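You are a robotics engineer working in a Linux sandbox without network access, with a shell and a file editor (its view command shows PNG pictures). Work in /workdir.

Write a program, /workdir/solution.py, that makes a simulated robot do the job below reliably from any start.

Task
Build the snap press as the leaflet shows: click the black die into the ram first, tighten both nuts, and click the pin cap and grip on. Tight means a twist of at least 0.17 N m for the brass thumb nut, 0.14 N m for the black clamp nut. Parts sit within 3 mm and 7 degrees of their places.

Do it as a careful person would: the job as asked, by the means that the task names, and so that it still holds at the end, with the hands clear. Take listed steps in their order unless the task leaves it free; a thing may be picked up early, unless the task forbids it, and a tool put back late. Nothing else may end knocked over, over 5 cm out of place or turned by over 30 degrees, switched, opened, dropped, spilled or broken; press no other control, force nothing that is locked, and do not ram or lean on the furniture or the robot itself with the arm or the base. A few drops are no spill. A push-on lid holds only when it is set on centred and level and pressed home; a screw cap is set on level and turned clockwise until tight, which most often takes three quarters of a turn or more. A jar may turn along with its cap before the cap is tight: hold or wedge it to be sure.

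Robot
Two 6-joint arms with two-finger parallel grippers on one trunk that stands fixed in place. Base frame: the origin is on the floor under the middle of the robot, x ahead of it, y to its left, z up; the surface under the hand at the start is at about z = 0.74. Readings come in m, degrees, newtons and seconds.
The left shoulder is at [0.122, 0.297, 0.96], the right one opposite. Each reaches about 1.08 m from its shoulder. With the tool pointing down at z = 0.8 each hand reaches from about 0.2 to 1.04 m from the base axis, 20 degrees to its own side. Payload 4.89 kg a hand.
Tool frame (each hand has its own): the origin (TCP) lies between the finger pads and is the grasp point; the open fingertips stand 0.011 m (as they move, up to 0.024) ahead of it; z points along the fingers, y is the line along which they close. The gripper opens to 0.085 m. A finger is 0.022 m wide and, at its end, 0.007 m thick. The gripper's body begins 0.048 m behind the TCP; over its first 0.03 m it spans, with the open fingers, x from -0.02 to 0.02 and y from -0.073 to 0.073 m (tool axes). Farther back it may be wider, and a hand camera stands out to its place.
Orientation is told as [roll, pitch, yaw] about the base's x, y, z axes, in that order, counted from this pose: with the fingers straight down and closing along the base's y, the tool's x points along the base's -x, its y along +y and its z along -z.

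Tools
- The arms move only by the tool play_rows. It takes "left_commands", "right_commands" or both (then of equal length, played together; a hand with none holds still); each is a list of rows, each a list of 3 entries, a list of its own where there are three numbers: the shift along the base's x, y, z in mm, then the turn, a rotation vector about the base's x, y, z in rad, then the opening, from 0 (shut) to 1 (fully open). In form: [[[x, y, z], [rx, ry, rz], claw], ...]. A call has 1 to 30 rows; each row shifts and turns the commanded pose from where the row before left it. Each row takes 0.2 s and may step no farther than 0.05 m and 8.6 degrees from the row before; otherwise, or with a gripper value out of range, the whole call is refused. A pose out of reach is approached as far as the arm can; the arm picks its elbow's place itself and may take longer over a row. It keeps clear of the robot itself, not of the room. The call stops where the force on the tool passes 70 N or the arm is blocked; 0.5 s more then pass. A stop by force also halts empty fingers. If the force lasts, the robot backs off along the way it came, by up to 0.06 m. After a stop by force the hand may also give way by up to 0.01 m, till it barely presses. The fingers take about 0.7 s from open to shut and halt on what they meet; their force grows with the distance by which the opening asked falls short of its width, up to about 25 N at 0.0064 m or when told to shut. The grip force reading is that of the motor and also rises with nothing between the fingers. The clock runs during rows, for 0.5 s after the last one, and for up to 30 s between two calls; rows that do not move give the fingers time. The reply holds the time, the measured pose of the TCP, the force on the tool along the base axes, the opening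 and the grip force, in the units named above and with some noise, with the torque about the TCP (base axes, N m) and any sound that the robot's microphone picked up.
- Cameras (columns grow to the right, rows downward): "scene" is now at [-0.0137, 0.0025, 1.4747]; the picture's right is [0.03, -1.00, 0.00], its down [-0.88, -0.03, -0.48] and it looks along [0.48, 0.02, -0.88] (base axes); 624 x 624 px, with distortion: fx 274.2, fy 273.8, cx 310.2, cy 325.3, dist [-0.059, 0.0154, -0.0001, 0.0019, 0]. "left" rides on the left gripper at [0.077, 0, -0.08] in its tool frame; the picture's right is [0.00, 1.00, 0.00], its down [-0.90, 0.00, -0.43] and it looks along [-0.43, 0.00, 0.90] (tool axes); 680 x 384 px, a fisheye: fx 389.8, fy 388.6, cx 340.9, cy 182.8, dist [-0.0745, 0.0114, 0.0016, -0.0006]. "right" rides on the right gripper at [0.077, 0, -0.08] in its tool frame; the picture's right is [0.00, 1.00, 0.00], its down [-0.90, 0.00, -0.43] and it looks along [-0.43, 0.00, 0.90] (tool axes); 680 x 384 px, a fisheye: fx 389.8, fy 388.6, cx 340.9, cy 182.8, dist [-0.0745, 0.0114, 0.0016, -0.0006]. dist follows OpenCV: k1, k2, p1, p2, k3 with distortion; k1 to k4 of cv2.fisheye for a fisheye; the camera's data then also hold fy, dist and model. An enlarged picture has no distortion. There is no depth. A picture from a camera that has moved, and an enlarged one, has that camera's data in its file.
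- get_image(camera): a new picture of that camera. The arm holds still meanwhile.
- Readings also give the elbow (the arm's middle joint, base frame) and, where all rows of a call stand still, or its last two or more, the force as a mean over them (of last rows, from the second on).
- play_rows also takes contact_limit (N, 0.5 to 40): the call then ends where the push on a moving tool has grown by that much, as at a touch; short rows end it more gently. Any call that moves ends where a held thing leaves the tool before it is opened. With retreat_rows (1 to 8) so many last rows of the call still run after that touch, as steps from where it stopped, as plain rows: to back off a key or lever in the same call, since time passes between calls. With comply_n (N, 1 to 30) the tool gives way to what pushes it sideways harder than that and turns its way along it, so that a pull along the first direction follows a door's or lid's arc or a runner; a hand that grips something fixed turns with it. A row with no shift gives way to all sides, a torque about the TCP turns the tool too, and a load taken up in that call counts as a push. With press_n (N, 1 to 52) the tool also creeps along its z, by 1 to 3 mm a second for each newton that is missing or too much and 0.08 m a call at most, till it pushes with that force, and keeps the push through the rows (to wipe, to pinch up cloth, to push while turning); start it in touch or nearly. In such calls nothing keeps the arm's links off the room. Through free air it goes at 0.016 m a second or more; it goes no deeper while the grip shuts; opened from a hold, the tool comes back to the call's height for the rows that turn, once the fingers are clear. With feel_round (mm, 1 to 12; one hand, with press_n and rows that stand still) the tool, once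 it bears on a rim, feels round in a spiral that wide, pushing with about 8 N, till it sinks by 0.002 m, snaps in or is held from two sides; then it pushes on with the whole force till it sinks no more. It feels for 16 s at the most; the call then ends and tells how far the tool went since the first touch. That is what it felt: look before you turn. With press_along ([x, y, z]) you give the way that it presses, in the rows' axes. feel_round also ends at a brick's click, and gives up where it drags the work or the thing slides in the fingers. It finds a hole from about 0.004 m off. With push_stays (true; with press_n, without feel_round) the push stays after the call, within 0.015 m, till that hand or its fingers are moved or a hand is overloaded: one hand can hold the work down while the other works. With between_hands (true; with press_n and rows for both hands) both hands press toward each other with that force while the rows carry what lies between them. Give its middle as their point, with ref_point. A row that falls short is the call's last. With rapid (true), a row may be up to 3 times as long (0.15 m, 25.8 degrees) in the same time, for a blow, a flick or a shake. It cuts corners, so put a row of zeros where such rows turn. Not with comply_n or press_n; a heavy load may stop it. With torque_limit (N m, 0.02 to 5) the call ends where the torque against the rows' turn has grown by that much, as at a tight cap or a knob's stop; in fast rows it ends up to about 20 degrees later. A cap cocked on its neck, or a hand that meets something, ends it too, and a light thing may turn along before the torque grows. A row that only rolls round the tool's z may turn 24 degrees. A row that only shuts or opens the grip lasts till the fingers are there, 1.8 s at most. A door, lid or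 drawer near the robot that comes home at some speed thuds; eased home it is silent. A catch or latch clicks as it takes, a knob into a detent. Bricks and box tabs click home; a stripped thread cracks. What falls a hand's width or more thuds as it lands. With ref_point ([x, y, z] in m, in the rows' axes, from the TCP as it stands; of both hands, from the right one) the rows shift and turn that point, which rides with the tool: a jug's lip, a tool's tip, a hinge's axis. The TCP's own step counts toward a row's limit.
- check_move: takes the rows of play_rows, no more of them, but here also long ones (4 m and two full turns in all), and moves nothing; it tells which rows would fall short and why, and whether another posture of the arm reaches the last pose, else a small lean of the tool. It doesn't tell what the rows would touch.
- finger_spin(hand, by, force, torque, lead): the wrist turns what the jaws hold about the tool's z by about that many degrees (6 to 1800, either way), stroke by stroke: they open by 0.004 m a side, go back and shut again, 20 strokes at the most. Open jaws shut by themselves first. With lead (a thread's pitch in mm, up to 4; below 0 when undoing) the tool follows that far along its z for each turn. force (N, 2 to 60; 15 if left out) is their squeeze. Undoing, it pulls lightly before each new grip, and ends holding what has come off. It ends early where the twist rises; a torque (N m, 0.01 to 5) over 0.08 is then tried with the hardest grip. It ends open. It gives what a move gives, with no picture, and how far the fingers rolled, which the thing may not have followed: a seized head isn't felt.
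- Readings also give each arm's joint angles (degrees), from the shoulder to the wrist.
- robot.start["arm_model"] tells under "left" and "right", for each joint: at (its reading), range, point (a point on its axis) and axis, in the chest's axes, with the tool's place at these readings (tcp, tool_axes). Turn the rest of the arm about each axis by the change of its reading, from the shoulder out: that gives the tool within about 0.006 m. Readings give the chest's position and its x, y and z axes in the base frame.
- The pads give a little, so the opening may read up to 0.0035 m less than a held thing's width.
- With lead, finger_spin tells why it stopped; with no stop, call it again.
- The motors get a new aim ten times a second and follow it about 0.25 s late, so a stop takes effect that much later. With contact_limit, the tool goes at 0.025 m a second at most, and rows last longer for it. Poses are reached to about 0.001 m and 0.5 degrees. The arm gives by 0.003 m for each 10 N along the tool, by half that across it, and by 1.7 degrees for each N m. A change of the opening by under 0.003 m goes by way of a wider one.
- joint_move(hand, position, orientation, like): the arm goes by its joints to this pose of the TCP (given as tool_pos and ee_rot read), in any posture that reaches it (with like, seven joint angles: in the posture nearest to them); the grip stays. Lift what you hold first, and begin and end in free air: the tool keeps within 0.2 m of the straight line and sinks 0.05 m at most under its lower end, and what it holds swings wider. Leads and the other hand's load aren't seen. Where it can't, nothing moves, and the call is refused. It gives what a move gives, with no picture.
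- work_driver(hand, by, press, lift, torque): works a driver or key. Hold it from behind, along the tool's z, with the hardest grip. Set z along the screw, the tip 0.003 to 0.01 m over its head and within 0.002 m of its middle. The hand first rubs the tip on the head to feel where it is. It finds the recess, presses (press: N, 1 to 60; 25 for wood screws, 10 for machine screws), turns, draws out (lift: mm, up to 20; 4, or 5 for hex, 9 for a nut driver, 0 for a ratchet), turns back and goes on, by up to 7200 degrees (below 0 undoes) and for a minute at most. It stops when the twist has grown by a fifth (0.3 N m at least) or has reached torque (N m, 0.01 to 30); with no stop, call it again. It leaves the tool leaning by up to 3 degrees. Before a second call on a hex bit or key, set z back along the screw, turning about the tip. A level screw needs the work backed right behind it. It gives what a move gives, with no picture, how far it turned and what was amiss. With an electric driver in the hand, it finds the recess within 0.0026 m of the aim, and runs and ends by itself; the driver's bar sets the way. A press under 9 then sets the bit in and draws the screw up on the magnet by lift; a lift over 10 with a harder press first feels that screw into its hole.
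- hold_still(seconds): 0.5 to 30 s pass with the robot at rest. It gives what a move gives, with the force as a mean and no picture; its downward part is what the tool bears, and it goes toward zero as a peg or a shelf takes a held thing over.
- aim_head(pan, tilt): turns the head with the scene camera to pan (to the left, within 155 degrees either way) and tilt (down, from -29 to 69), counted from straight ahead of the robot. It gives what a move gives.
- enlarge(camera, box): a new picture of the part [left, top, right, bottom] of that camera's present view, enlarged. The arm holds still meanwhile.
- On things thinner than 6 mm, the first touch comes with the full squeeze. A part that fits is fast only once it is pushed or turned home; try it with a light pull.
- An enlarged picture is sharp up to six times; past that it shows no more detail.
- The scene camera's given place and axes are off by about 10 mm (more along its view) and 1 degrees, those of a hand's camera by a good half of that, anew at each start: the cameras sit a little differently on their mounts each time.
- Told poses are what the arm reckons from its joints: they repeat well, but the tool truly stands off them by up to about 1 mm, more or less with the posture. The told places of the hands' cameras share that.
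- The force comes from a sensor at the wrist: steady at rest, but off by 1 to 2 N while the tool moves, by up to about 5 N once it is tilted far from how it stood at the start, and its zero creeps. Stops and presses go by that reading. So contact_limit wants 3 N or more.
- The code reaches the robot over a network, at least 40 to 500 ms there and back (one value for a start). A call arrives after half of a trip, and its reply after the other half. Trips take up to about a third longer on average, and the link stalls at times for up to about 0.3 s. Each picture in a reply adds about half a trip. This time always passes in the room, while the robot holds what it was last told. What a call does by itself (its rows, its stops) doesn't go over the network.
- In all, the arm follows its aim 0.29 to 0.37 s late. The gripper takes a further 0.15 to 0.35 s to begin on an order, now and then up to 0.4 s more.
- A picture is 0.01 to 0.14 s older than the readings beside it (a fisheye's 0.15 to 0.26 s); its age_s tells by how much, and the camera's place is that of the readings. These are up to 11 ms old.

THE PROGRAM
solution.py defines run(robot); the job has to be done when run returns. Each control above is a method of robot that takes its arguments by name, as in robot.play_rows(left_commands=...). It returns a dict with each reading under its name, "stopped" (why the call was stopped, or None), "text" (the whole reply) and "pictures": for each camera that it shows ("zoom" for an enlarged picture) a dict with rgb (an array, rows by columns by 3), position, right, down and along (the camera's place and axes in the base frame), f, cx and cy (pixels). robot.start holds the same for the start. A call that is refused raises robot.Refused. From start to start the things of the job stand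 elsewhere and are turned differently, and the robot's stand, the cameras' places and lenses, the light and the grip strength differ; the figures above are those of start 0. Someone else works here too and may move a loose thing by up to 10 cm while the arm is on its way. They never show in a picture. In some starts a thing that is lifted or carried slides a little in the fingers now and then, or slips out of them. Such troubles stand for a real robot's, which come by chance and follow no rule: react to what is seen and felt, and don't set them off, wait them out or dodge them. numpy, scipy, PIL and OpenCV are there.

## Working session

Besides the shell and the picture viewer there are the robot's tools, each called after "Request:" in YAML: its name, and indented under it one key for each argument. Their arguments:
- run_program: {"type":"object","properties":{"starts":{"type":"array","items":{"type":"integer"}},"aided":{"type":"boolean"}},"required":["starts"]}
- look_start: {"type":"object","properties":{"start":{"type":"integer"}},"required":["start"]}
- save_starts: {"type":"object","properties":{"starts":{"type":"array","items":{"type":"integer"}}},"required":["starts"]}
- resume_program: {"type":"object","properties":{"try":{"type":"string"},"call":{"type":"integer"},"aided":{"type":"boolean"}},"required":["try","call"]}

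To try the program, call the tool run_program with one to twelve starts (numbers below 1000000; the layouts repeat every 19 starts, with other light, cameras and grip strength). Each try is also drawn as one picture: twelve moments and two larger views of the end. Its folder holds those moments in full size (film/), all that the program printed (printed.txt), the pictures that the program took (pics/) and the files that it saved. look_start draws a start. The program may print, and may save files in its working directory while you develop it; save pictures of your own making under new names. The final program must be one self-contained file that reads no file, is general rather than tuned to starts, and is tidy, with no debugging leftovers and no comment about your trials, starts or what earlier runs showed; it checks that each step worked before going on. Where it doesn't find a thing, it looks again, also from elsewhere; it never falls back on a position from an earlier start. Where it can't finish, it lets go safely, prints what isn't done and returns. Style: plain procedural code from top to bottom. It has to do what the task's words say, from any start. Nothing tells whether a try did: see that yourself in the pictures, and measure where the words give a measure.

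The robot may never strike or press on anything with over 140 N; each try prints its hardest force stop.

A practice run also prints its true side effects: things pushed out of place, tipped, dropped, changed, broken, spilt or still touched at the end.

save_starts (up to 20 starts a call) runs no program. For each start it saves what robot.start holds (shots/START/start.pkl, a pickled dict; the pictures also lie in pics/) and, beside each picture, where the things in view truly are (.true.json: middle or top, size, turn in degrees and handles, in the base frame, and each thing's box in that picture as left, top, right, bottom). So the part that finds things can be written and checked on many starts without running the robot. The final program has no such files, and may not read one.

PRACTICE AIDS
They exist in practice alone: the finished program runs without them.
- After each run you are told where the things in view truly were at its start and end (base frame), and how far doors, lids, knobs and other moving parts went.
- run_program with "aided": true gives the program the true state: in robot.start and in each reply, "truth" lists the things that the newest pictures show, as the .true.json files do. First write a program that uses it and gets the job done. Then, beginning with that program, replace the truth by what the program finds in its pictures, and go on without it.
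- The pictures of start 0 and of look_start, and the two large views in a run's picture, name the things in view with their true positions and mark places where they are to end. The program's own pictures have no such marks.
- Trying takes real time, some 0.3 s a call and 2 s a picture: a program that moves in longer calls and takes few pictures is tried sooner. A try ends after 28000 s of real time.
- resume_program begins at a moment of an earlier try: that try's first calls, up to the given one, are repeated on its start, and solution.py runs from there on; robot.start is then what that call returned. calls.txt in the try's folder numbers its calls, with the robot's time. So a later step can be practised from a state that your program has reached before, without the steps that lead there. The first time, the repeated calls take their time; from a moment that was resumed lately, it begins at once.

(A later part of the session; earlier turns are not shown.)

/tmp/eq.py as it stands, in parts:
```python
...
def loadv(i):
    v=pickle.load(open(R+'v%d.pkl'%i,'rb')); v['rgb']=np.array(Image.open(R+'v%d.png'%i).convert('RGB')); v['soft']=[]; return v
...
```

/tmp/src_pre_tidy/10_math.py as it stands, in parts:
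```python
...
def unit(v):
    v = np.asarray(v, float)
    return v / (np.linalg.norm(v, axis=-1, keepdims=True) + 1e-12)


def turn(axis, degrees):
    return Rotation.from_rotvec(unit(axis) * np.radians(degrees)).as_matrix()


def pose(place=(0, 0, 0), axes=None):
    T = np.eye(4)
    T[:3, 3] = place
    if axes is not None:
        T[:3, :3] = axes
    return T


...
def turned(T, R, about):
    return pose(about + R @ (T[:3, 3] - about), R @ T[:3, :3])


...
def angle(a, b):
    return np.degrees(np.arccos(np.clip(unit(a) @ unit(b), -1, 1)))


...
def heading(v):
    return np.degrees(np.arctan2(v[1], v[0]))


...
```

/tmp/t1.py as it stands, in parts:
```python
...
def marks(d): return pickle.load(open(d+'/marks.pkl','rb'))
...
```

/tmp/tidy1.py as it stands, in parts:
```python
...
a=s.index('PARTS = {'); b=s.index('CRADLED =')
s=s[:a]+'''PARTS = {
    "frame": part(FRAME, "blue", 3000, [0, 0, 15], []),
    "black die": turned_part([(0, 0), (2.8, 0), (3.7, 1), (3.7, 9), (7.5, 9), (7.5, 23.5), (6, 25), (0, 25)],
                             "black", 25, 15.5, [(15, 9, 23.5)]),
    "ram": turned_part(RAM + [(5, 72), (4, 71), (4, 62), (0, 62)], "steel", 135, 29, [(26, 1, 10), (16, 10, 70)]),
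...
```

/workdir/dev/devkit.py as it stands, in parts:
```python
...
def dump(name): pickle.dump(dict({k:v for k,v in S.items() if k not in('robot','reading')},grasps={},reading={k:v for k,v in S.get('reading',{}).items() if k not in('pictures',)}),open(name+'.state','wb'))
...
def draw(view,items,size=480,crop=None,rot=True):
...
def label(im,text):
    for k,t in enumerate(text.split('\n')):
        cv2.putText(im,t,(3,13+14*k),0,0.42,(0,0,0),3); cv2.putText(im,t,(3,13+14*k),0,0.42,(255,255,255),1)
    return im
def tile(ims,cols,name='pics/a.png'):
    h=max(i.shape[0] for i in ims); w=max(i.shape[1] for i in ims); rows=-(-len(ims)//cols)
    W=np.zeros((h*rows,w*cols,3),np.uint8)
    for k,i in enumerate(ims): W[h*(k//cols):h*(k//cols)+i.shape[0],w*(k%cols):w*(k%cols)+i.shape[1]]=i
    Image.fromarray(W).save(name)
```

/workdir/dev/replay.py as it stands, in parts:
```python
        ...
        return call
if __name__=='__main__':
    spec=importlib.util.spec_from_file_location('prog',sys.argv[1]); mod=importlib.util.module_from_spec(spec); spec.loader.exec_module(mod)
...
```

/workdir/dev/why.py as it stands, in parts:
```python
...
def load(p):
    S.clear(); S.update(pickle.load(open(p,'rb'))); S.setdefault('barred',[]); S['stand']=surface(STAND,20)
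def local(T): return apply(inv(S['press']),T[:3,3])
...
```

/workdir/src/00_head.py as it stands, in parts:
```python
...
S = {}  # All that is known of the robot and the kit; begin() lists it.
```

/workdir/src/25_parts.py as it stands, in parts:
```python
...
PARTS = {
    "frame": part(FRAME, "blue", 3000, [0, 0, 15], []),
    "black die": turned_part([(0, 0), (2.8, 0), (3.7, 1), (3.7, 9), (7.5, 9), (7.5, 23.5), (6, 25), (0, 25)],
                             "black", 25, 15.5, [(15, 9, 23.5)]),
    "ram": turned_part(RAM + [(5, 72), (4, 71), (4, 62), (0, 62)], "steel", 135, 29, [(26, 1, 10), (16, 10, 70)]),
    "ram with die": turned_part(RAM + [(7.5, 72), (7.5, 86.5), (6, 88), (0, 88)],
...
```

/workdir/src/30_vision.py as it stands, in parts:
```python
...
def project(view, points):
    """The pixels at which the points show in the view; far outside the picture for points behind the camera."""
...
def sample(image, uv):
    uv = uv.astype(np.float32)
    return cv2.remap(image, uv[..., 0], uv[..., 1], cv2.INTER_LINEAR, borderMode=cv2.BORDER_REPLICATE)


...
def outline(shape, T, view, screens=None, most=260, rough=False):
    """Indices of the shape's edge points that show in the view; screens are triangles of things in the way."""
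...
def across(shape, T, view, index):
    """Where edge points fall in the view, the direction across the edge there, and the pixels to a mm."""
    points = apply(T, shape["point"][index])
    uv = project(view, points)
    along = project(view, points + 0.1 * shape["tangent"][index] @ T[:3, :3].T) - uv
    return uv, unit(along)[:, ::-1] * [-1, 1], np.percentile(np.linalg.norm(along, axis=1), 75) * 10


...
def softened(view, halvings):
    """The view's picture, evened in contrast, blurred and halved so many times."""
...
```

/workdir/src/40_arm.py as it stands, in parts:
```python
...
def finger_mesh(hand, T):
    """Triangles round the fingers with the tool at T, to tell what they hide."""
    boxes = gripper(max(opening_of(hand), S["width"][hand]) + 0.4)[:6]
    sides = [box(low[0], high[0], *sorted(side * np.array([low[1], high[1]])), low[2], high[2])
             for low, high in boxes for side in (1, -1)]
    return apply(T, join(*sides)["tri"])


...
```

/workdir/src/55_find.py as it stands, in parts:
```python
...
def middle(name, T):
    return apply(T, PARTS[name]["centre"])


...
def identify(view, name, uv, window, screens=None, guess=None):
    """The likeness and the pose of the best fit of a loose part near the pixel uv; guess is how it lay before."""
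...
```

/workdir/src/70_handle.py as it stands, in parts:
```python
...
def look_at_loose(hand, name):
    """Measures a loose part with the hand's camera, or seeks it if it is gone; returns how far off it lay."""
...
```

View /workdir/runs/052_start217/film.png

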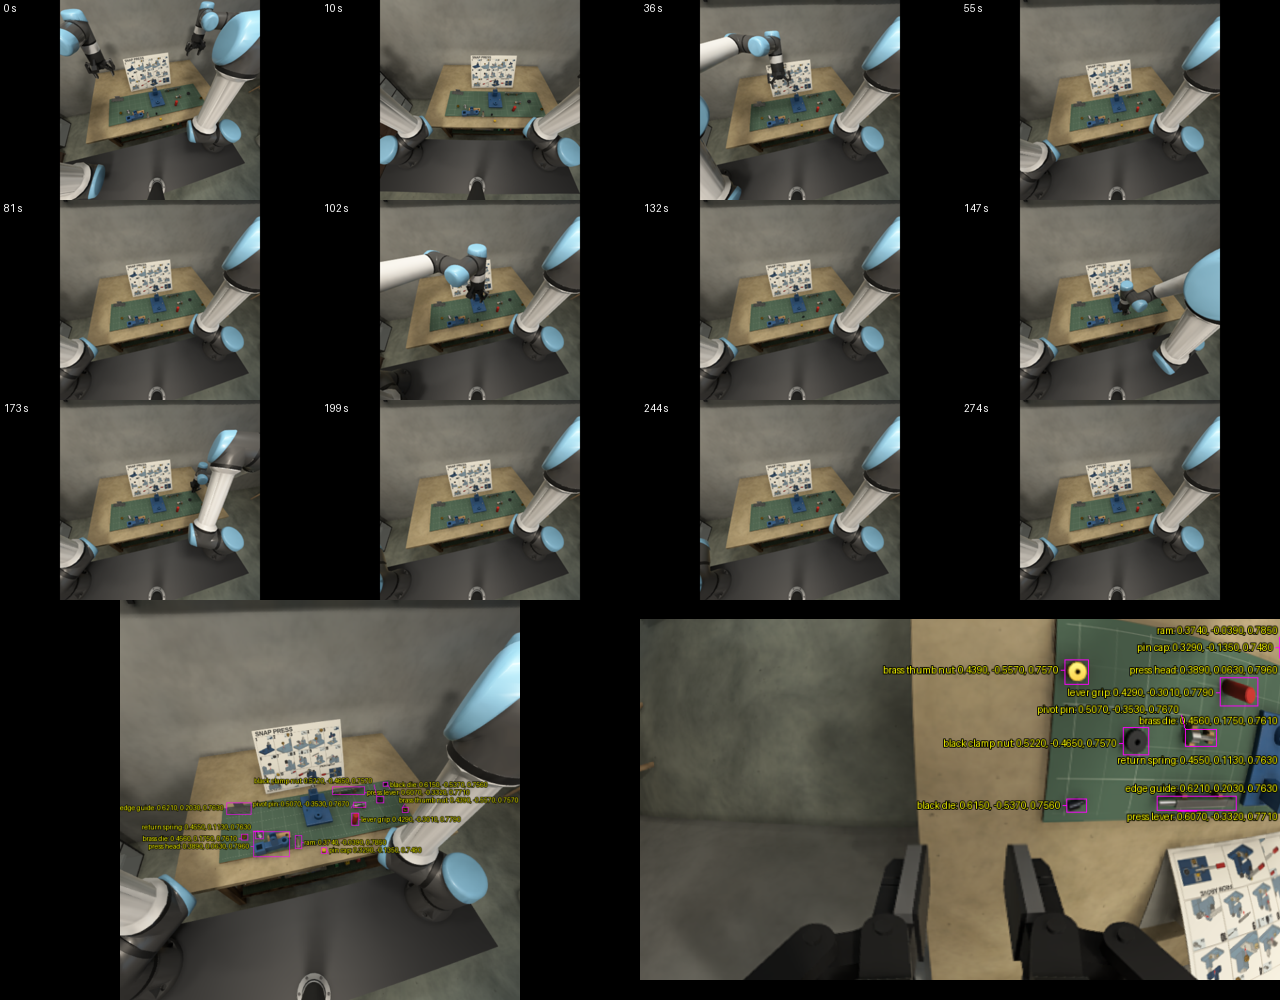

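```bash
cd /workdir && cat dev/show.py dev/all.py dev/why.py; python3 dev/show.py runs/052_start213 51 52 63 64 65 66 67 75 77 83 85 86; cp pics/a.png pics/b.png; python3 dev/show.py runs/052_start217 28 29 30 31 32 36
```

```text
exec(open('dev/all.py').read())
import sys
d=sys.argv[1]; ids=[int(a) for a in sys.argv[2:]]; M=pickle.load(open(d+'/marks.pkl','rb')); ims=[]
if ids: M=[m for i in ids for m in ([m for m in M if m[0]==i] or [(i,None,None,'')])]
M=M[-18:]; size=520 if len(M)<=3 else 390 if len(M)<=8 else 260
for i,n,T,t in M:
    v=loadv(f'{d}/v{i}'); ims.append(label(draw(v,[(FRAME if n=='frame' else PARTS[n]['shape'],T)] if n else [],size,None),f'v{i} {n} {t}'))
tile(ims,min(len(ims),1560//size))
import glob as _g
for _f in sorted(_g.glob('/workdir/src/*.py'))+['/workdir/dev/devkit.py']: exec(compile(open(_f).read(),_f,'exec'))
exec(open('/workdir/dev/all.py').read())
def load(p):
    S.clear(); S.update(pickle.load(open(p,'rb'))); S.setdefault('barred',[]); S['stand']=surface(STAND,20)
def local(T): return apply(inv(S['press']),T[:3,3])
def loose_options(name,n=6):
    cloud=obstacles(name); st=station(name,S['at'][name],cloud); G,widths,poor=grasps(name)
    idx=np.argwhere(np.isfinite(st['cost'])); print(name,'at',local(S['at'][name]),'axis',S['at'][name][:3,2],'finite',len(idx),'leaflet',[local(T) for T in S['leaflets']])
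    out=[]
    for h,g,s in idx[np.random.default_rng(0).permutation(len(idx))[:1500]]:
        W=st['spins'][s]@G[g]; out.append((min(clearance(HANDS[h],T,widths[g]+14,cloud) for T in (W,backed(W,14),backed(W,35))),clearance(HANDS[h],W,widths[g]+5,cloud),HANDS[h],W[:3,2].round(2),W[:3,1].round(2),round(float(st['cost'][h,g,s]+poor[g]),1)))
    for o in sorted(out,key=lambda o:-o[0])[:n]: print('  %.1f %.1f'%o[:2],*o[2:])
def deep(name,goals,own=False,hands=HANDS):
    t=time.time(); keep={}
    import builtins
    global stopovers,station,look_into
    _so,_li=stopovers,look_into; n=[0]
    def so(*a): keep['stops']=_so(*a); return keep['stops']
    def li(name,place,h,g): n[0]+=1; keep.setdefault('first',place); return _li(name,place,h,g)
    stopovers,look_into=so,li
    try: plan(name,goals,hands,own); print('plan',S['last plan'])
    except RuntimeError as e: print(e)
    stopovers,look_into=_so,_li
    print('looks',n[0],'%.1fs'%(time.time()-t),'goal finite',[np.isfinite(g['best']).sum(1) for g in goals])
    if 'first' in keep:
        st=keep['first']; print('start finite',np.isfinite(st['best']).sum(1),'sure',len(st['sure']))
        for p in keep.get('stops',[])[::max(1,len(keep.get('stops',[]))//14)]: print('  stop',local(p['spins'][0]).round(),p['spins'][0][:3,2].round(1),np.isfinite(p['best']).sum(1),'with start',np.isfinite(p['best']+st['best']).sum(1),'with goal',np.isfinite(p['best']+goals[0]['best']).sum(1))
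```

View /workdir/pics/b.png

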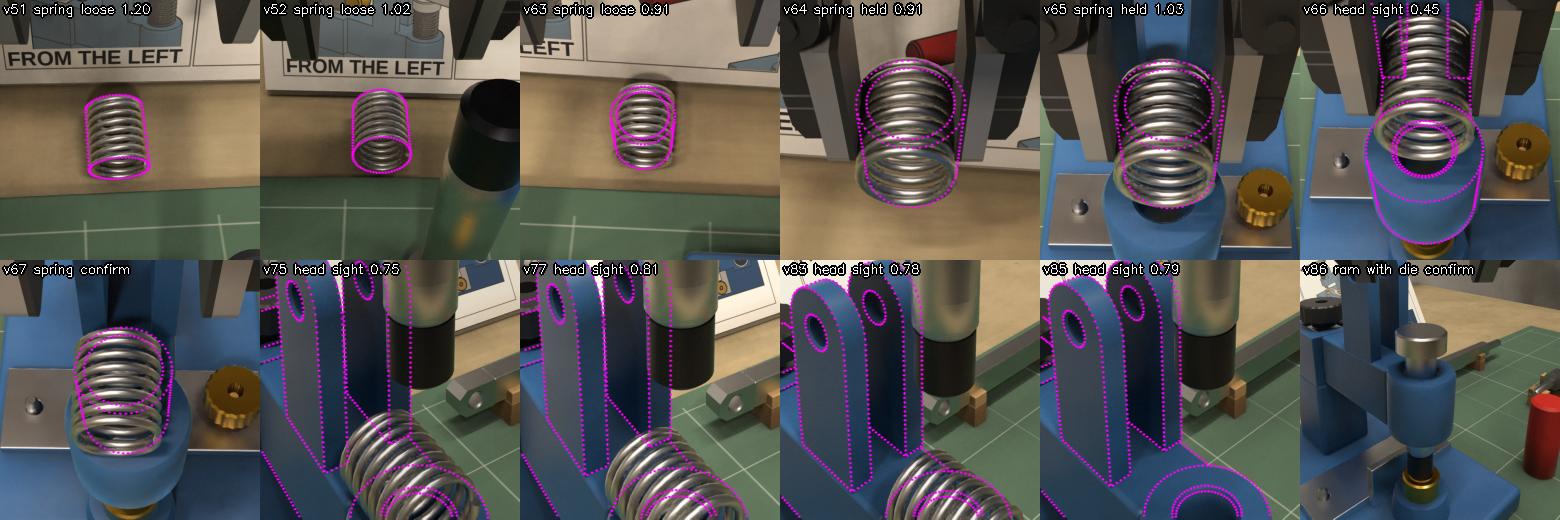

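View /workdir/pics/a.png

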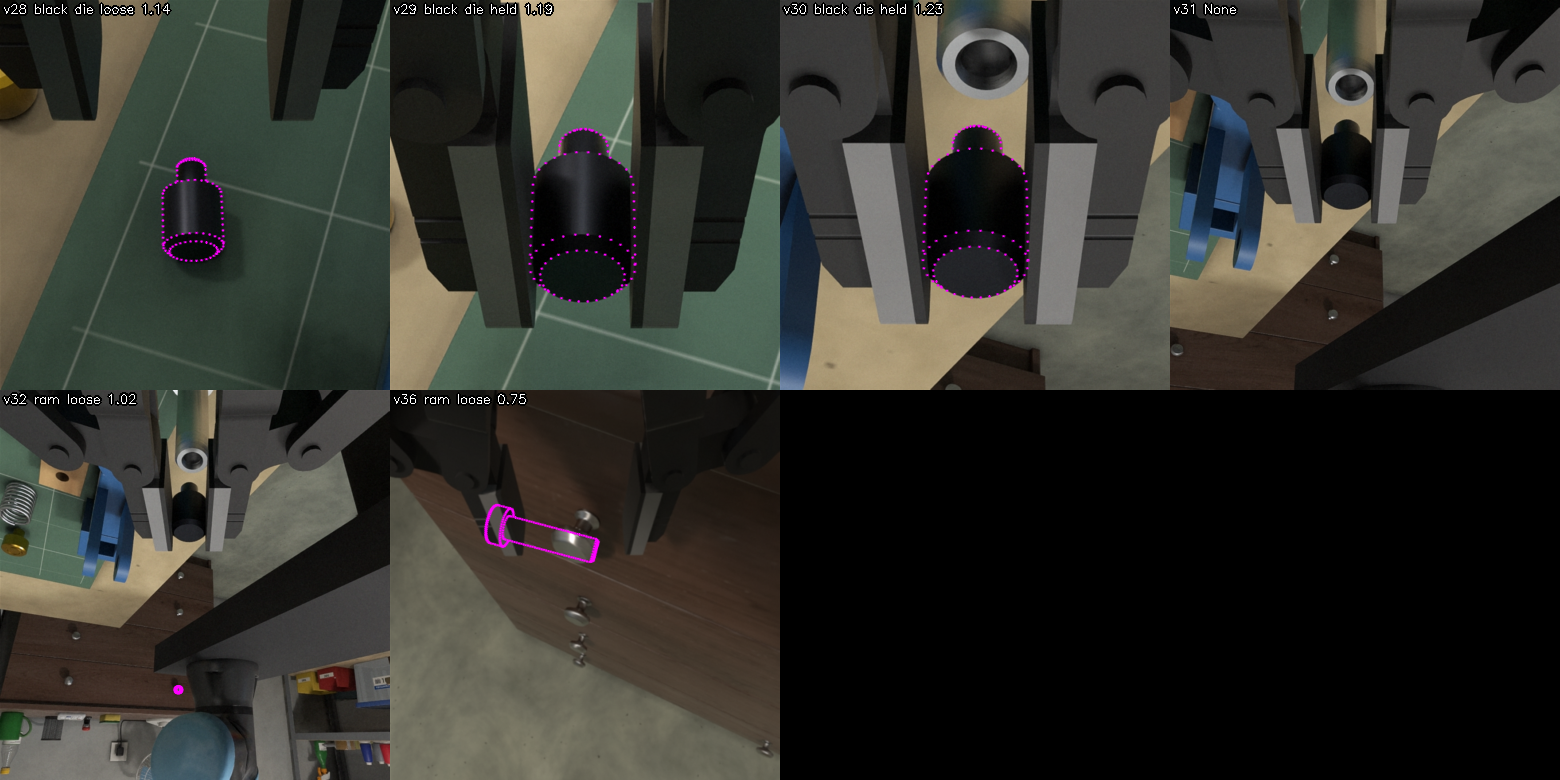

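```bash
cd /workdir && cat > /tmp/sp0.py <<'EOF'
exec(open('/workdir/dev/why.py').read())
import glob
items=[]
for d in sorted(glob.glob('/workdir/runs/0*_start*')):
    if int(d.split('/')[-1][:3])<44 or not os.path.exists(d+'/marks.pkl') or not os.path.exists(d+'/step0.state'): continue
    for i,n,T,t in pickle.load(open(d+'/marks.pkl','rb')):
        if n=='spring' and os.path.exists(f'{d}/v{i}.png'): items.append((d,i,T,t))
pickle.dump(items,open('/tmp/springs.pkl','wb'))
from collections import Counter
print(len(items),Counter(t.split()[0] for *_,t in items))
print(sorted((round(float(t.split()[1]),2),round(angle(T[:3,2],Z))) for d,i,T,t in items if t.startswith('loose')))
d='/workdir/runs/052_start213'; load(d+'/step9.state'); v=loadv(d+'/v63'); T=[m for m in items if m[:2]==(d,63)][0][2]
S['at'].pop('spring'); sc=None
_fl=fit_loose
def fit_loose(*a):
    r=_fl(*a); print('  fit',round(r[0],2),round(angle(r[1][:3,2],Z)),round(heading(r[1][:3,2])),local(pose(middle('spring',r[1])))); return r
print(identify(v,'spring',project(v,middle('spring',T)),10,sc,T)[0])
ims=[]
for d,i,T,t in [m for m in items if m[3].startswith('loose')][::6][:6]+[m for m in items if m[:2]==('/workdir/runs/052_start213',63)]+[m for m in items if m[3].startswith('confirm')][:1]:
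    v=loadv(f'{d}/v{i}'); ims.append(label(draw(v,[(PARTS['spring']['shape'],T)],390,1.3),t))
tile(ims,4)
EOF
python3 /tmp/sp0.py
```

```text
209 Counter({'held': 101, 'loose': 60, 'confirm': 48})
[(0.03, 0), (0.91, 0), (1.02, 90), (1.02, 90), (1.04, 90), (1.08, 0), (1.08, 180), (1.11, 0), (1.12, 0), (1.12, 90), (1.13, 0), (1.13, 0), (1.14, 0), (1.14, 0), (1.14, 0), (1.14, 0), (1.14, 90), (1.14, 180), (1.15, 0), (1.15, 0), (1.15, 0), (1.15, 0), (1.15, 180), (1.16, 0), (1.16, 0), (1.16, 0), (1.16, 0), (1.16, 180), (1.16, 180), (1.16, 180), (1.16, 180), (1.17, 0), (1.17, 0), (1.17, 0), (1.17, 180), (1.17, 180), (1.18, 0), (1.18, 0), (1.18, 0), (1.18, 0), (1.18, 0), (1.18, 5), (1.18, 180), (1.19, 0), (1.19, 0), (1.19, 0), (1.19, 0), (1.19, 0), (1.19, 0), (1.2, 0), (1.2, 0), (1.2, 0), (1.2, 0), (1.2, 0), (1.2, 90), (1.21, 0), (1.21, 0), (1.22, 0), (1.22, 180), (1.26, 180)]
  fit 1.17 90 179 [135.12  77.8    2.71]
  fit 0.92 90 -2 [136.79  77.03   2.7 ]
  fit 0.84 180 102 [135.48  77.17   4.1 ]
  fit 0.86 0 -102 [135.37  77.11   4.11]
  fit 0.75 90 -92 [142.94  79.32   2.7 ]
  fit 0.91 0 69 [133.14  77.93   4.1 ]
  fit 0.89 1 114 [133.15  77.84   4.35]
1.1682997200219958
```

View /workdir/pics/a.png

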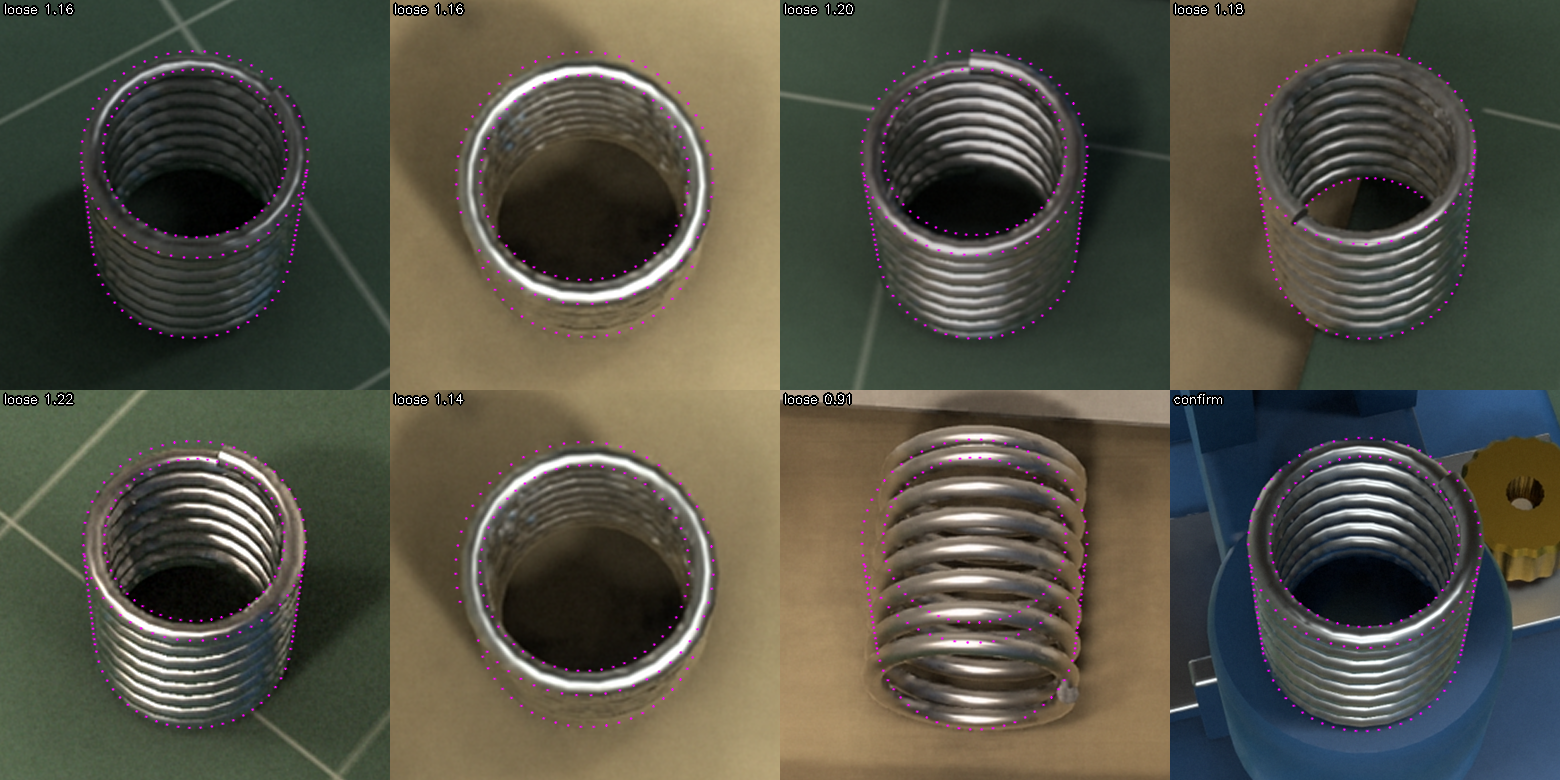

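```bash
cd /workdir && cat > /tmp/sp1.py <<'EOF'
exec(open('/workdir/dev/why.py').read())
d='/workdir/runs/052_start213'; load(d+'/step8.state'); v=loadv(d+'/v63')
old=[m for m in pickle.load(open(d+'/marks.pkl','rb')) if m[0]==62][0][2]
S['at']['spring']=old; S['reading']['right_opening']=0.0494
_fl=fit_loose
def fit_loose(*a):
    r=_fl(*a); print('  fit',round(angle(a[2][:3,2],Z)),round(heading(a[2][:3,2])),a[3],'->',round(r[0],2),round(angle(r[1][:3,2],Z)),round(heading(r[1][:3,2])),local(pose(middle('spring',r[1])))); return r
_scan=scan
def scan(*a):
    r=_scan(*a); print([(round(float(s),2),round(angle(T[:3,2],Z)),round(heading(T[:3,2]))) for s,T,_ in r]); return r
close_view=lambda *a:v
print(look_at_loose('right','spring'),S['at']['spring'])
EOF
python3 /tmp/sp1.py
```

```text
[(0.86, 90, 180), (0.82, 90, 168), (0.81, 180, 0), (0.81, 0, 180), (0.8, 90, 0), (0.78, 90, -12), (0.78, 90, -168), (0.76, 90, -84), (0.74, 90, -96), (0.73, 90, 12), (0.72, 90, -108), (0.69, 90, -156), (0.68, 90, 156), (0.67, 90, 84), (0.67, 90, -144), (0.66, 90, 144), (0.65, 90, 96), (0.64, 90, -72), (0.64, 90, -24), (0.63, 90, 72), (0.63, 90, -120), (0.63, 90, 36), (0.62, 90, 24), (0.62, 90, -132), (0.62, 90, -60), (0.62, 90, 108), (0.61, 90, 60), (0.61, 90, -36), (0.61, 90, 120), (0.6, 90, 132), (0.58, 90, -48), (0.58, 90, 48)]
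  fit 90 180 0.2 -> 0.92 90 -180 [136.86  77.75   2.7 ]
  fit 180 0 0.2 -> 0.79 180 107 [135.49  77.17   4.11]
  fit 0 180 0.2 -> 0.87 0 75 [133.15  77.89   4.11]
  fit 90 0 0.2 -> 0.89 90 0 [136.87  77.78   2.71]
  fit 90 -84 0.2 -> 0.81 90 -91 [136.64  79.57   2.7 ]
  fit 0 12 0.2 -> 0.77 0 -25 [130.25  77.22   4.11]
  fit 0 12 7 -> 0.71 8 -148 [131.17  76.9    5.54]
3.8554412888423 [[  1.    -0.04   0.   721.28]
 [  0.04   1.    -0.    27.81]
 [ -0.     0.     1.   739.83]
 [  0.     0.     0.     1.  ]]
```

```bash
cd /workdir && cat > /tmp/sp2.py <<'EOF'
exec(open('/workdir/dev/why.py').read())
def coils():
    a=np.radians(np.arange(0,360,12)); out=np.tile(np.stack([np.cos(a),np.sin(a),0*a],1),(12,1))
    z=np.repeat(np.tile(np.linspace(3,24.4,6),2),len(a)); side=np.repeat([1,-1],6*len(a))[:,None]
    return dict(tri=PARTS['spring']['shape']['tri'],point=out*(10.6+1.1*side)+z[:,None]*Z,tangent=np.cross(Z,out),n1=out*side,n2=out*side,sharp=np.ones(len(out),bool))
COILS=coils()
def grain(view,T,screens=None):
    index=outline(COILS,T,view,screens,400)
    if len(index)<10: return 0.0
    uv,normal,scale=across(COILS,T,view,index)
    halvings=int(np.clip(np.log2(scale/3),0,3)); pic=softened(view,halvings)
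    at=(uv[:,None]+np.linspace(-1,1,5)[:,None]*scale*normal[:,None])/2**halvings
    over,along=(((sample(pic,at+way[:,None])-sample(pic,at-way[:,None]))**2).sum((1,2)) for way in (normal,normal[:,::-1]*[-1,1]))
    return np.mean((over-along)/(over+along+1))
if __name__=='__main__':
  rows=[]
  for d,i,T,t in pickle.load(open('/tmp/springs.pkl','rb')):
    load(d+'/step0.state'); v=loadv(f'{d}/v{i}'); sc=None
    if v['camera']=='scene': continue
    if t.startswith('held'):
        h=v['camera']; S['reading'][h+'_opening']=0.0235; sc=finger_mesh(h,v['tool'])
    c=middle('spring',T); ray=unit(c-v['T'][:3,3]); ax=np.cross(T[:3,2],ray)
    alt=[grain(v,turned(T,turn(ax,a),c),sc) for a in (90,45,-45)]
    rows.append((t,round(grain(v,T,sc),2),np.round(alt,2),d[-12:],i,round(angle(T[:3,2],ray))))
  for k in('loose','held','confirm'):
    r=sorted([x for x in rows if x[0].startswith(k)],key=lambda x:x[1]); print(k,np.percentile([x[1] for x in r],[0,5,25,50,100]),'alt90',np.percentile([x[2][0] for x in r],[0,50,75,95,100]),'alt45',np.percentile([max(x[2][1:]) for x in r],[0,50,75,95,100]))
    for x in r[:6]: print('   ',*x)
EOF
python3 /tmp/sp2.py
```

```text
loose [0.4  0.54 0.61 0.65 0.75] alt90 [0.07 0.35 0.37 0.43 0.65] alt45 [0.36 0.62 0.64 0.66 0.71]
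    loose 0.91 0.4 [0.65 0.42 0.39] 052_start213 63 156
    loose 1.04 0.44 [0.34 0.4  0.4 ] 048_start125 49 93
    loose 1.11 0.52 [0.32 0.31 0.53] s/044_start6 56 156
    loose 1.12 0.54 [0.36 0.4  0.43] /046_start11 52 96
    loose 1.14 0.56 [0.09 0.37 0.49] s/047_start9 65 170
    loose 1.16 0.57 [0.1  0.37 0.48] s/044_start9 72 170
held [0.52 0.57 0.64 0.68 0.8 ] alt90 [0.11 0.47 0.51 0.56 0.7 ] alt45 [0.38 0.66 0.7  0.73 0.73]
    held 1.21 0.52 [0.33 0.26 0.53] s/046_start1 54 147
    held 1.20 0.53 [0.22 0.31 0.56] s/046_start0 55 158
    held 0.91 0.54 [0.7  0.28 0.38] 052_start213 64 145
    held 1.20 0.55 [0.34 0.26 0.56] s/044_start1 53 147
    held 1.26 0.55 [0.37 0.25 0.6 ] s/044_start2 49 147
    held 1.18 0.57 [0.29 0.3  0.55] 052_start209 55 154
confirm [0.44 0.69 0.74 0.76 0.8 ] alt90 [0.14 0.41 0.43 0.52 0.61] alt45 [0.4  0.67 0.69 0.71 0.85]
    confirm 0.44 [0.61 0.37 0.4 ] 052_start213 67 154
    confirm 0.65 [0.24 0.42 0.43] 048_start125 53 94
    confirm 0.68 [0.28 0.4  0.63] 052_start209 58 165
    confirm 0.7 [0.2  0.44 0.6 ] s/044_start9 76 168
    confirm 0.7 [0.39 0.39 0.66] /046_start18 83 156
    confirm 0.71 [0.16 0.48 0.56] s/046_start0 58 169
```

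```bash
cd /workdir && for d in runs/04[6-8]_start* runs/052_start*; do grep -B1 -h "slid ram with die True" $d/log.txt | sed 's/  */ /g' | cut -c1-140 | tr '\n' ' ' | sed 's/\[[0-9]* [0-9]*s\]//g; s/aside \[[^]]*\]//; s/origin \[[^]]*\]//; s/slid ram with die True//'; grep -h "confirm ram" $d/log.txt | sed 's/  */ /g; s/.*off seat/seat/' | tr '\n' ' '; echo; done; dev/brief.sh runs/052_start{209,218,221,223,224,305,306,309} | grep -v "pinch\|push short 1[01]"
```

```text
  push short 0.1 calls 4  load [-0.2 0.32 4.27]    off [-0.75 1.31 0.46]  load [ 0.8 -0.83 -0.11] seat [-0.42 0.9 0.67] tilt 0.3 yaw 150.2 
  push short 2.2 calls 4  load [-0.47 1.49 6.25]    off [-2.64 0.46 3.28]  load [ 1.49 0.72 -0.56] --   push short 1.0 calls 7 aside [ 0.05 -0.46 0. ] load [-0.67 0.24 6.49]   slid ram with die True off [ 0.04 -0.34 1.2 ] origin [-49.75 -1.41 147.21] load [ 0.03 -0.03 2.48] seat [-2.29 0.8 2.01] tilt 0.1 yaw 150.9 seat [-0.02 -0.22 1.37] tilt 0.2 yaw 165.1 
  push short -0.1 calls 4  load [ 3.33 -0.06 4.1 ]    off [-1.99 0.67 0.05]  load [ 1.27 -0.01 2.3 ] seat [-0.82 0.23 0.57] tilt 0.6 yaw 150.1 

  push short 0.0 calls 4  load [-0.37 -0.2 4.11]    off [-0.34 0.35 0.13]  load [-0.04 -0.2 2.25] seat [0.17 0.48 0.22] tilt 0.2 yaw 151.3 
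  push short 0.1 calls 7  load [-0.23 -0.18 6.67]    off [-1.01 0.22 0.2 ]  load [ 0.51 -0.3 1.88] seat [-0.79 0.36 0.15] tilt 0.2 yaw -179.6 
  push short -0.4 calls 4  load [-0.92 0.12 2.5 ]    off [-0.52 0.57 -0.27]  load [0.52 0.22 2.41] seat [-0.3 0.11 0.44] tilt 0.3 yaw 150.3 
  push short -0.4 calls 4  load [0.26 0.54 3.95]    off [0.09 0.5 0.39]  load [0.72 0.6 0.08] seat [-0.28 0.44 -0.02] tilt 0.2 yaw 165.8 
  push short -0.3 calls 4  load [-0.06 0.24 3.84]    off [-0. -0.31 -0.17]  load [0.19 0.57 1.68] seat [-0.14 -0.12 -0.15] tilt 0.6 yaw -149.2 
  push short -0.4 calls 4  load [-0.25 0.04 3.69]    off [ 0. 0.31 -0.31]  load [ 0.3 -0.18 2.39] seat [ 0.37 0.36 -0.15] tilt 0.2 yaw -150.2 
  push short -0.3 calls 7  load [0.24 0.7 6.46]    off [-0.85 0.11 0.42]  load [ 1.58 0.61 -0.51] seat [-0.66 -0.09 0.5 ] tilt 0.3 yaw -179.6 
  push short 0.6 calls 4  load [-0.67 0.37 5.16]    off [-1.06 0.26 1.53]  load [ 0.16 0.51 -0.08] seat [-0.42 0.58 0.82] tilt 0.5 yaw 149.8 
  push short -0.0 calls 4  load [-0.69 0.23 3.98]    off [-0.75 -0.05 0.28]  load [0.46 0.03 2.42] seat [-0.41 0.06 0.58] tilt 0.4 yaw 150.3 
  push short 0.2 calls 7  load [-0.42 0.24 6.25]    off [-0.9 0.41 0.46]  load [-0.21 0.36 1.64] seat [-0.32 0.74 0.54] tilt 0.3 yaw 149.2 
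  push short -0.3 calls 4  load [0.21 1.23 2.26]    off [0.09 0.32 0.24]  load [ 0.15 0.56 -0.12] seat [-0.21 0.19 0.33] tilt 0.2 yaw 150.3 
  push short -0.4 calls 4  load [ 0.19 -0.17 3.69]    off [-0.46 -0.03 0.05]  load [ 0.63 -0.43 0.41] seat [-0.27 -0.17 0.12] tilt 0.4 yaw 165.0 
  push short -0.5 calls 4  load [-0.73 -0.05 3.56]    off [-0.39 0.31 -0.14]  load [ 0.75 -0.04 2.08] seat [-0.39 0.21 0.28] tilt 0.1 yaw 150.4 
  push short 0.2 calls 4  load [0.6 0.57 4.11]    off [-0.45 0.25 0.93]  load [0.41 0.34 0.81] seat [-0.59 0.11 0.31] tilt 0.3 yaw 165.3 
  push short -0.0 calls 4  load [0.17 0.15 3.34]    off [0.08 0.33 0.4 ]  load [ 0.11 -0.01 0.36] seat [ 0.24 0.2 -0.05] tilt 0.4 yaw 165.1 
  push short 0.6 calls 7  load [ 0.14 -0.6 6.29]    off [-0.07 0.04 0.76]  load [ 0.02 -0.11 2.26] seat [ 0.21 -0.15 0.22] tilt 0.2 yaw -149.3 

  push short 0.1 calls 4  load [ 0.37 -0.05 3.47]    off [-0.67 0.48 0.31]  load [ 0.29 -0.07 1.8 ] seat [-0.23 0.31 0.31] tilt 0.4 yaw 150.7 
  push short -0.2 calls 4  load [-0.65 -0.14 3.76]    off [-0.84 0.74 0.51]  load [ 0.58 -0.27 -0.01] seat [-1.04 0.58 0.7 ] tilt 0.3 yaw 150.7 
  push short 0.4 calls 4  load [-0.85 0.41 3.6 ]    off [-0.8 0.53 0.78]  load [-0.08 -0.07 0.96] seat [-0.54 0.47 0.59] tilt 0.2 yaw 150.5 
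  push short 0.2 calls 4  load [-0.24 -0.32 4.02]    off [-1.15 -0.36 0.34]  load [ 0.55 -0.28 1.76] seat [-0.99 -0.21 0.56] tilt 0.2 yaw -149.7 
  push short 0.3 calls 4  load [0.6 0.95 5.99]    off [-0.07 -0.14 1.9 ]  load [ 0.2 -0.04 -0.04] seat [-0.12 -0.3 0.65] tilt 0.4 yaw -179.5 
  push short 0.2 calls 4  load [0.72 0.06 3.56]    off [-0.38 -0.11 0.37]  load [ 0.78 -0.05 2.02] seat [ 0.04 -0.26 0.51] tilt 0.3 yaw -179.4 
  push short 0.4 calls 4  load [-0.85 -0.8 3.71]    off [-0.61 -0.27 0.63]  load [-0.81 -1.01 1.8 ] seat [0.11 0.11 0.59] tilt 0.2 yaw 150.4 
  push short -0.4 calls 4  load [-0.51 0.1 2.64]    off [-0.69 -0.28 -0.42]  load [ 0.35 -0.05 2.34] seat [-0.46 0.06 -0.35] tilt 0.4 yaw 149.9 
  push short -0.4 calls 4  load [-0.18 -0.2 2.86]    off [-0.68 0.59 -0.33]  load [ 0.72 -0.32 2.31] seat [-0.51 0.35 0.51] tilt 0.2 yaw -179.7 
  push short -0.1 calls 4  load [-0.05 0.03 3.53]    off [-0.25 0.37 -0.14]  load [ 0.17 -0.22 2.22] seat [-0.05 0.21 0.41] tilt 0.6 yaw -179.3 
  push short -1.1 calls 4  load [-0.74 0.09 0.34]    off [-0.55 0.15 -1.03]  load [-0.74 0.09 0.34] seat [-51.97 84.24 -72.99] tilt 141.0 yaw -166.2 

  push short -0.2 calls 4  load [ 0.04 -0.28 2.67]    off [-0.58 0.33 0. ]  load [ 1.6 0.18 -0.01] seat [-0.27 -0.05 0.03] tilt 0.3 yaw -150.0 
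  push short -0.8 calls 4  load [-0.16 0.18 2.35]    off [ 0.25 0.28 -0.7 ]  load [-0.16 0.18 2.35] seat [ 0.3 -0.12 0.18] tilt 0.3 yaw 150.1 
  push short 0.0 calls 4  load [-0.63 0.07 2.79]    off [-0.92 0.24 0.28]  load [ 0.73 -0.21 0.05] seat [-0.47 0.27 0.15] tilt 0.3 yaw 149.6 
  push short -0.5 calls 4  load [-0.08 0.19 2.13]    off [ 0.4 -0.08 -0.36]  load [-0.08 0.19 2.13] seat [ 0.42 -0.43 -0.04] tilt 0.1 yaw 150.7 
  push short -0.7 calls 4  load [-0.23 -0.61 1.53]    off [ 0.3 0.09 -0.69]  load [-0.23 -0.61 1.53] seat [0.38 0.08 0.22] tilt 0.3 yaw 165.7 
  push short -0.3 calls 4  load [-0.38 0.1 3.08]    off [-0.05 -0.35 -0.16]  load [ 0.08 -0.18 1.95] seat [ 0.28 -0.31 0.24] tilt 0.2 yaw 150.5 
  push short -0.1 calls 4  load [0. 0.3 3.83]    off [-0.55 0.09 0.29]  load [ 1.69 -0.96 0.07] seat [-0.51 0.08 0.35] tilt 0.4 yaw 164.6 
=== runs/052_start209
 [102 179s] loose edge guide v27 l 1.21 moved 118.8 [ 4.26 5.07 -10.72] at [-192.18 303.67 -5.33] tilt 7.1
 [351 798s] confirm clamp nut v53 s 0.67 n 217 [ 51.17 -1.96 111.08] off seat [ 1.11 -1.98 1.08] tilt 0.4 yaw 51.0
 [394 876s] sight head v57 s 0.49 n 170 d seat [-0.37 -0.46 -0. ] [ 0. -0. -0.15]
 [577 1227s] push short 34.8 calls 5 aside [ 0.65 -0. 0.32] load [ 0.43 -9.72 1.09]
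 [586 1240s] push short 34.5 calls 5 aside [ 2.15 -0.01 1.12] load [ -1.12 -10.15 0.81]
 [595 1254s] push short 34.6 calls 5 aside [ 1.05 -0. -1.08] load [ 0.36 -10.46 2.02]
 [603 1266s] push short 34.2 calls 4 aside [-1.25 0. -1.48] load [ 0.76 -7.44 0.42]
 [612 1279s] push short 33.5 calls 5 aside [-2.26 0.01 0.82] load [ 0.11 -10.1 0.52]
 [620 1290s] push short 33.7 calls 4 aside [-1.46 0.01 2.22] load [ 0.49 -7.29 0.67]
 [629 1304s] push short 33.1 calls 5 aside [ 1.34 -0. 2.82] load [-1.22 -9.29 1.56]
 [633 1310s] slid pin False off [ 2.46 -36.48 0.22] origin [-10.48 -12.75 155.3 ] load [ 0. -0.12 0.35]
 [645 1326s] push short 35.1 calls 3 aside [ 0.74 -0.01 0.42] load [-0.46 -7.13 0.64]
 [653 1338s] push short 35.2 calls 4 aside [ 2.64 -0.03 0.62] load [ 0.33 -8.11 1.92]
 [660 1349s] push short 35.1 calls 3 aside [ 0.84 -0.01 -1.38] load [ 0.62 -7.14 0.36]
 [667 1359s] push short 35.1 calls 3 aside [-0.96 0.01 -1.78] load [-1.02 -7.16 0.8 ]
 [674 1370s] push short 34.9 calls 3 aside [-1.97 0.03 0.32] load [-0.66 -7.06 0.73]
 [681 1380s] push short 34.6 calls 3 aside [-1.27 0.02 1.82] load [ 0.89 -7.72 0.18]
 [689 1392s] push short 34.0 calls 4 aside [ 1.32 -0.01 2.33] load [ 0.62 -7.46 0.21]
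 [693 1398s] slid pin False off [ 1.52 -37.44 0.37] origin [-11.37 -11.68 155.47] load [-0.18 0.03 0.25]
 [694 1399s] ASIDE pin
times [83, 44, 44, 48, 261, 49, 51, 220, 48, 42, 109, 458, 68, 51]
=== runs/052_start218
 [47 85s] SEEK ['edge guide']
 [61 104s] sought {'edge guide': ([-190.0, 378.0, -3.0], 6)}
 [105 168s] confirm black die v34 s 0.94 n 67 [-61.19 318.63 65.6 ] off seat [0.34 0.79 2.55] tilt 0.2 yaw -0.1
 [371 808s] confirm clamp nut v63 s 0.69 n 218 [ 50.73 -1.99 110.73] off seat [ 0.69 -2.05 0.73] tilt 0.4 yaw 54.3
 [413 879s] loose spring v66 l 1.26 moved 118.5 [-17.59 -90.87 0.06] at [-227.17 61.85 17.82] tilt 179.9
 [466 981s] loose ram with die v75 l 1.08 moved 8.5 [-3.96 -5.5 -2.1 ] at [ -84.32 -166.01 13.35] tilt 94.0
times [105, 64, 32, 76, 240, 50, 56, 186, 47, 68, 129, 202, 67, 98]
=== runs/052_start221
 [102 190s] loose edge guide v27 l 1.23 moved 6.7 [-2.59 -0.19 4.39] at [-202.84 39.3 -4.35] tilt 5.7
LOST thumb nut 27.7
 [384 861s] confirm spring v56 s 0.74 n 172 [-50.44 0.59 109.73] off seat [-0.6 0.46 1.92] tilt 0.4 yaw -14.9
LOST ram with die 20.2
 [400 895s] SEEK ['ram with die']
 [411 904s] sought {'ram with die': ([41.0, 187.0, 14.0], 94)}
LOST cap 24.1
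times [87, 36, 49, 51, 275, 47, 55, 170, 48, 44, 105, 239, 62, 53]
=== runs/052_start223
LOST thumb nut 27.599999999999998
 [142 277s] SEEK ['thumb nut']
 [152 284s] sought {'thumb nut': ([-216.0, -43.0, 3.0], 90)}
 [442 1035s] loose ram with die v71 l 1.11 moved 7.0 [ 2.59 -4.8 -1.86] at [ 14.83 310.85 13.46] tilt 94.0
 [508 1184s] in hand cap v83 l 1.19 mid [-3.96 -0.02 22.01] d [-0.29 -0.06 3.07] [-0.01 -0.56 0. ] op 19.6 Fz -0.3 tool [-0.05 -0.19 0.01]
 [596 1345s] push short 35.0 calls 5 aside [0.81 0.01 1.33] load [-0.57 -9.03 1.49]
 [605 1359s] push short 35.2 calls 5 aside [2.71 0.01 0.33] load [-0.47 -8.98 0.7 ]
 [615 1375s] push short 34.6 calls 5 aside [ 1.81 0. -1.37] load [-0.32 -9.59 0.08]
 [624 1389s] push short 35.0 calls 4 aside [-1.09 -0.01 -1.17] load [-0.27 -7.56 1.88]
 [633 1403s] push short 34.1 calls 5 aside [-2.08 -0.01 1.43] load [-0.6 -8.88 0.26]
 [642 1417s] push short 33.7 calls 5 aside [-0.38 0. 2.43] load [-0.95 -8.91 1.9 ]
 [650 1430s] push short 34.0 calls 4 aside [0.62 0.01 2.53] load [ 0.03 -7.41 1.64]
 [654 1436s] slid pin False off [ 2.32 -37.69 -0.48] origin [-10.14 -13.61 155.05] load [-0.55 0.7 -0.06]
times [94, 41, 54, 56, 345, 52, 64, 176, 51, 46, 122, 359, 60, 56]
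=== runs/052_start224
 [61 121s] in hand ram v19 l 0.55 mid [ 3.84 0.66 23.1 ] d [ 0.2 -0.02 -0.8 ] [-0.03 1.86 0.07] op 15.9 Fz 0.9 tool [-0.37 -0.93 -0.24]
LOST black die 19.2
 [79 155s] SEEK ['black die']
 [90 164s] sought {'black die': ([-109.0, 108.0, 0.0], 0)}
 [111 214s] confirm black die v35 s 0.90 n 86 [-113.13 328.63 65.5 ] off seat [-0.5 -0.77 2.4 ] tilt 0.1 yaw 74.9
 [564 1306s] NOWAY right [ -97.85 -138.34 99.54] [-0.09 0. -1. ]
times [96, 120, 49, 48, 262, 53, 54, 182, 52, 48, 112, 279, 65, 57]
=== runs/052_start305
 [73 123s] loose brass die v22 l 1.15 moved 12.1 [-4.09 -6.57 9. ] at [ 23.97 426.72 0.11] tilt 0.0
 [268 577s] in hand head v44 l 0.93 mid [-10.65 -0.5 68.03] d [2.61 0.13 0.84] [-0.11 2.96 -0.02] op 27.2 Fz -3.9 tool [ 0.15 0.2 -0.03]
 [303 633s] sight frame v51 s 0.48 n 159 d seat [ 1.43 -0.16 -0.02] [ 0. 0.02 -0. ]
 [355 791s] confirm clamp nut v53 s 0.65 n 218 [ 51.29 -2.25 110.68] off seat [ 1.35 -2.22 0.68] tilt 0.3 yaw 54.1
 [522 1114s] sight head v79 s 0.15 n 55 d seat [-0.04 -0.12 -0. ] [ 0. -0. 0.11]
 [647 1313s] confirm cap v93 s 0.94 n 106 [-12.61 14.8 155.72] off seat [0.41 1.76 0.34] tilt 1.4 yaw -83.7
 [648 1313s] confirm pin v94 s 0.73 n 73 [-11.83 23.73 155.7 ] off seat [1.68 0.71 0. ] tilt 0.7 yaw 26.5
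 [661 1335s] in hand grip v96 l 1.28 mid [-4.43 -0.54 19.74] d [-6.08 -0.54 3.76] [-0.24 0.68 -0.35] op 24.0 Fz -0.5 tool [ 0.14 -0.38 -0.56]
times [87, 32, 39, 58, 287, 45, 57, 187, 49, 40, 99, 265, 70, 47]
=== runs/052_start306
 [51 101s] loose black die v17 l 1.12 moved 23.8 [-4.11 0.86 8.06] at [ -0.98 -106.47 0.06] tilt 0.0
 [528 1142s] NOWAY right [ -96.38 -136.56 99.53] [-0.09 -0. -1. ]
 [595 1245s] confirm pin v94 s 0.86 n 138 [-12.91 24.04 156.38] off seat [-0.86 -1.71 1.3 ] tilt 0.4 yaw 67.9
times [90, 54, 42, 40, 224, 48, 60, 175, 45, 40, 114, 252, 62, 51]
=== runs/052_start309
 [81 146s] loose brass die v24 l 1.28 moved 73.8 [ 38.94 -44.51 -7.95] at [ 42.32 -180.03 24.02] tilt 180.0
 [106 213s] loose brass die v28 l 1.24 moved 6.1 [-6. 0.21 -0. ] at [-144.22 -166.18 11. ] tilt 90.0
 [128 260s] confirm brass die v33 s 0.77 n 170 [-49.54 1.7 17.2 ] off seat [ 0.45 1.73 -0.8 ] tilt 0.1 yaw 75.0
 [301 715s] in hand clamp nut v52 l 1.05 mid [-0.87 0.4 8.74] d [-0.16 0.2 -7.86] [ 0.04 -0.02 0. ] op 31.5 Fz 0.2 tool [-0.51 -0.28 -0.16]
 [330 757s] confirm clamp nut v55 s 0.71 n 218 [ 50.22 0.3 118.95] off seat [0.1 0.25 8.95] tilt 0.8 yaw 54.2
TROUBLE 330 RuntimeError the clamp nut does not sit in its place
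 [368 893s] confirm clamp nut v57 s 0.70 n 218 [ 49.88 0.43 111.91] off seat [-0.32 0.36 1.91] tilt 1.3 yaw 54.2
 [551 1238s] loose lever v84 l 0.87 moved 7.0 [ 6.89 0.29 -0.14] at [ 71.57 279.72 8. ] tilt 0.0
 [557 1257s] loose lever v85 l 1.08 moved 6.3 [-6.21 -0.07 -0.03] at [ 65.36 279.98 8. ] tilt 0.0
 [589 1314s] NOWAY right [ -95.07 -137.66 99.52] [-0.09 0. -1. ]
times [89, 39, 133, 53, 275, 47, 57, 202, 49, 51, 105, 261, 64, 60]
```

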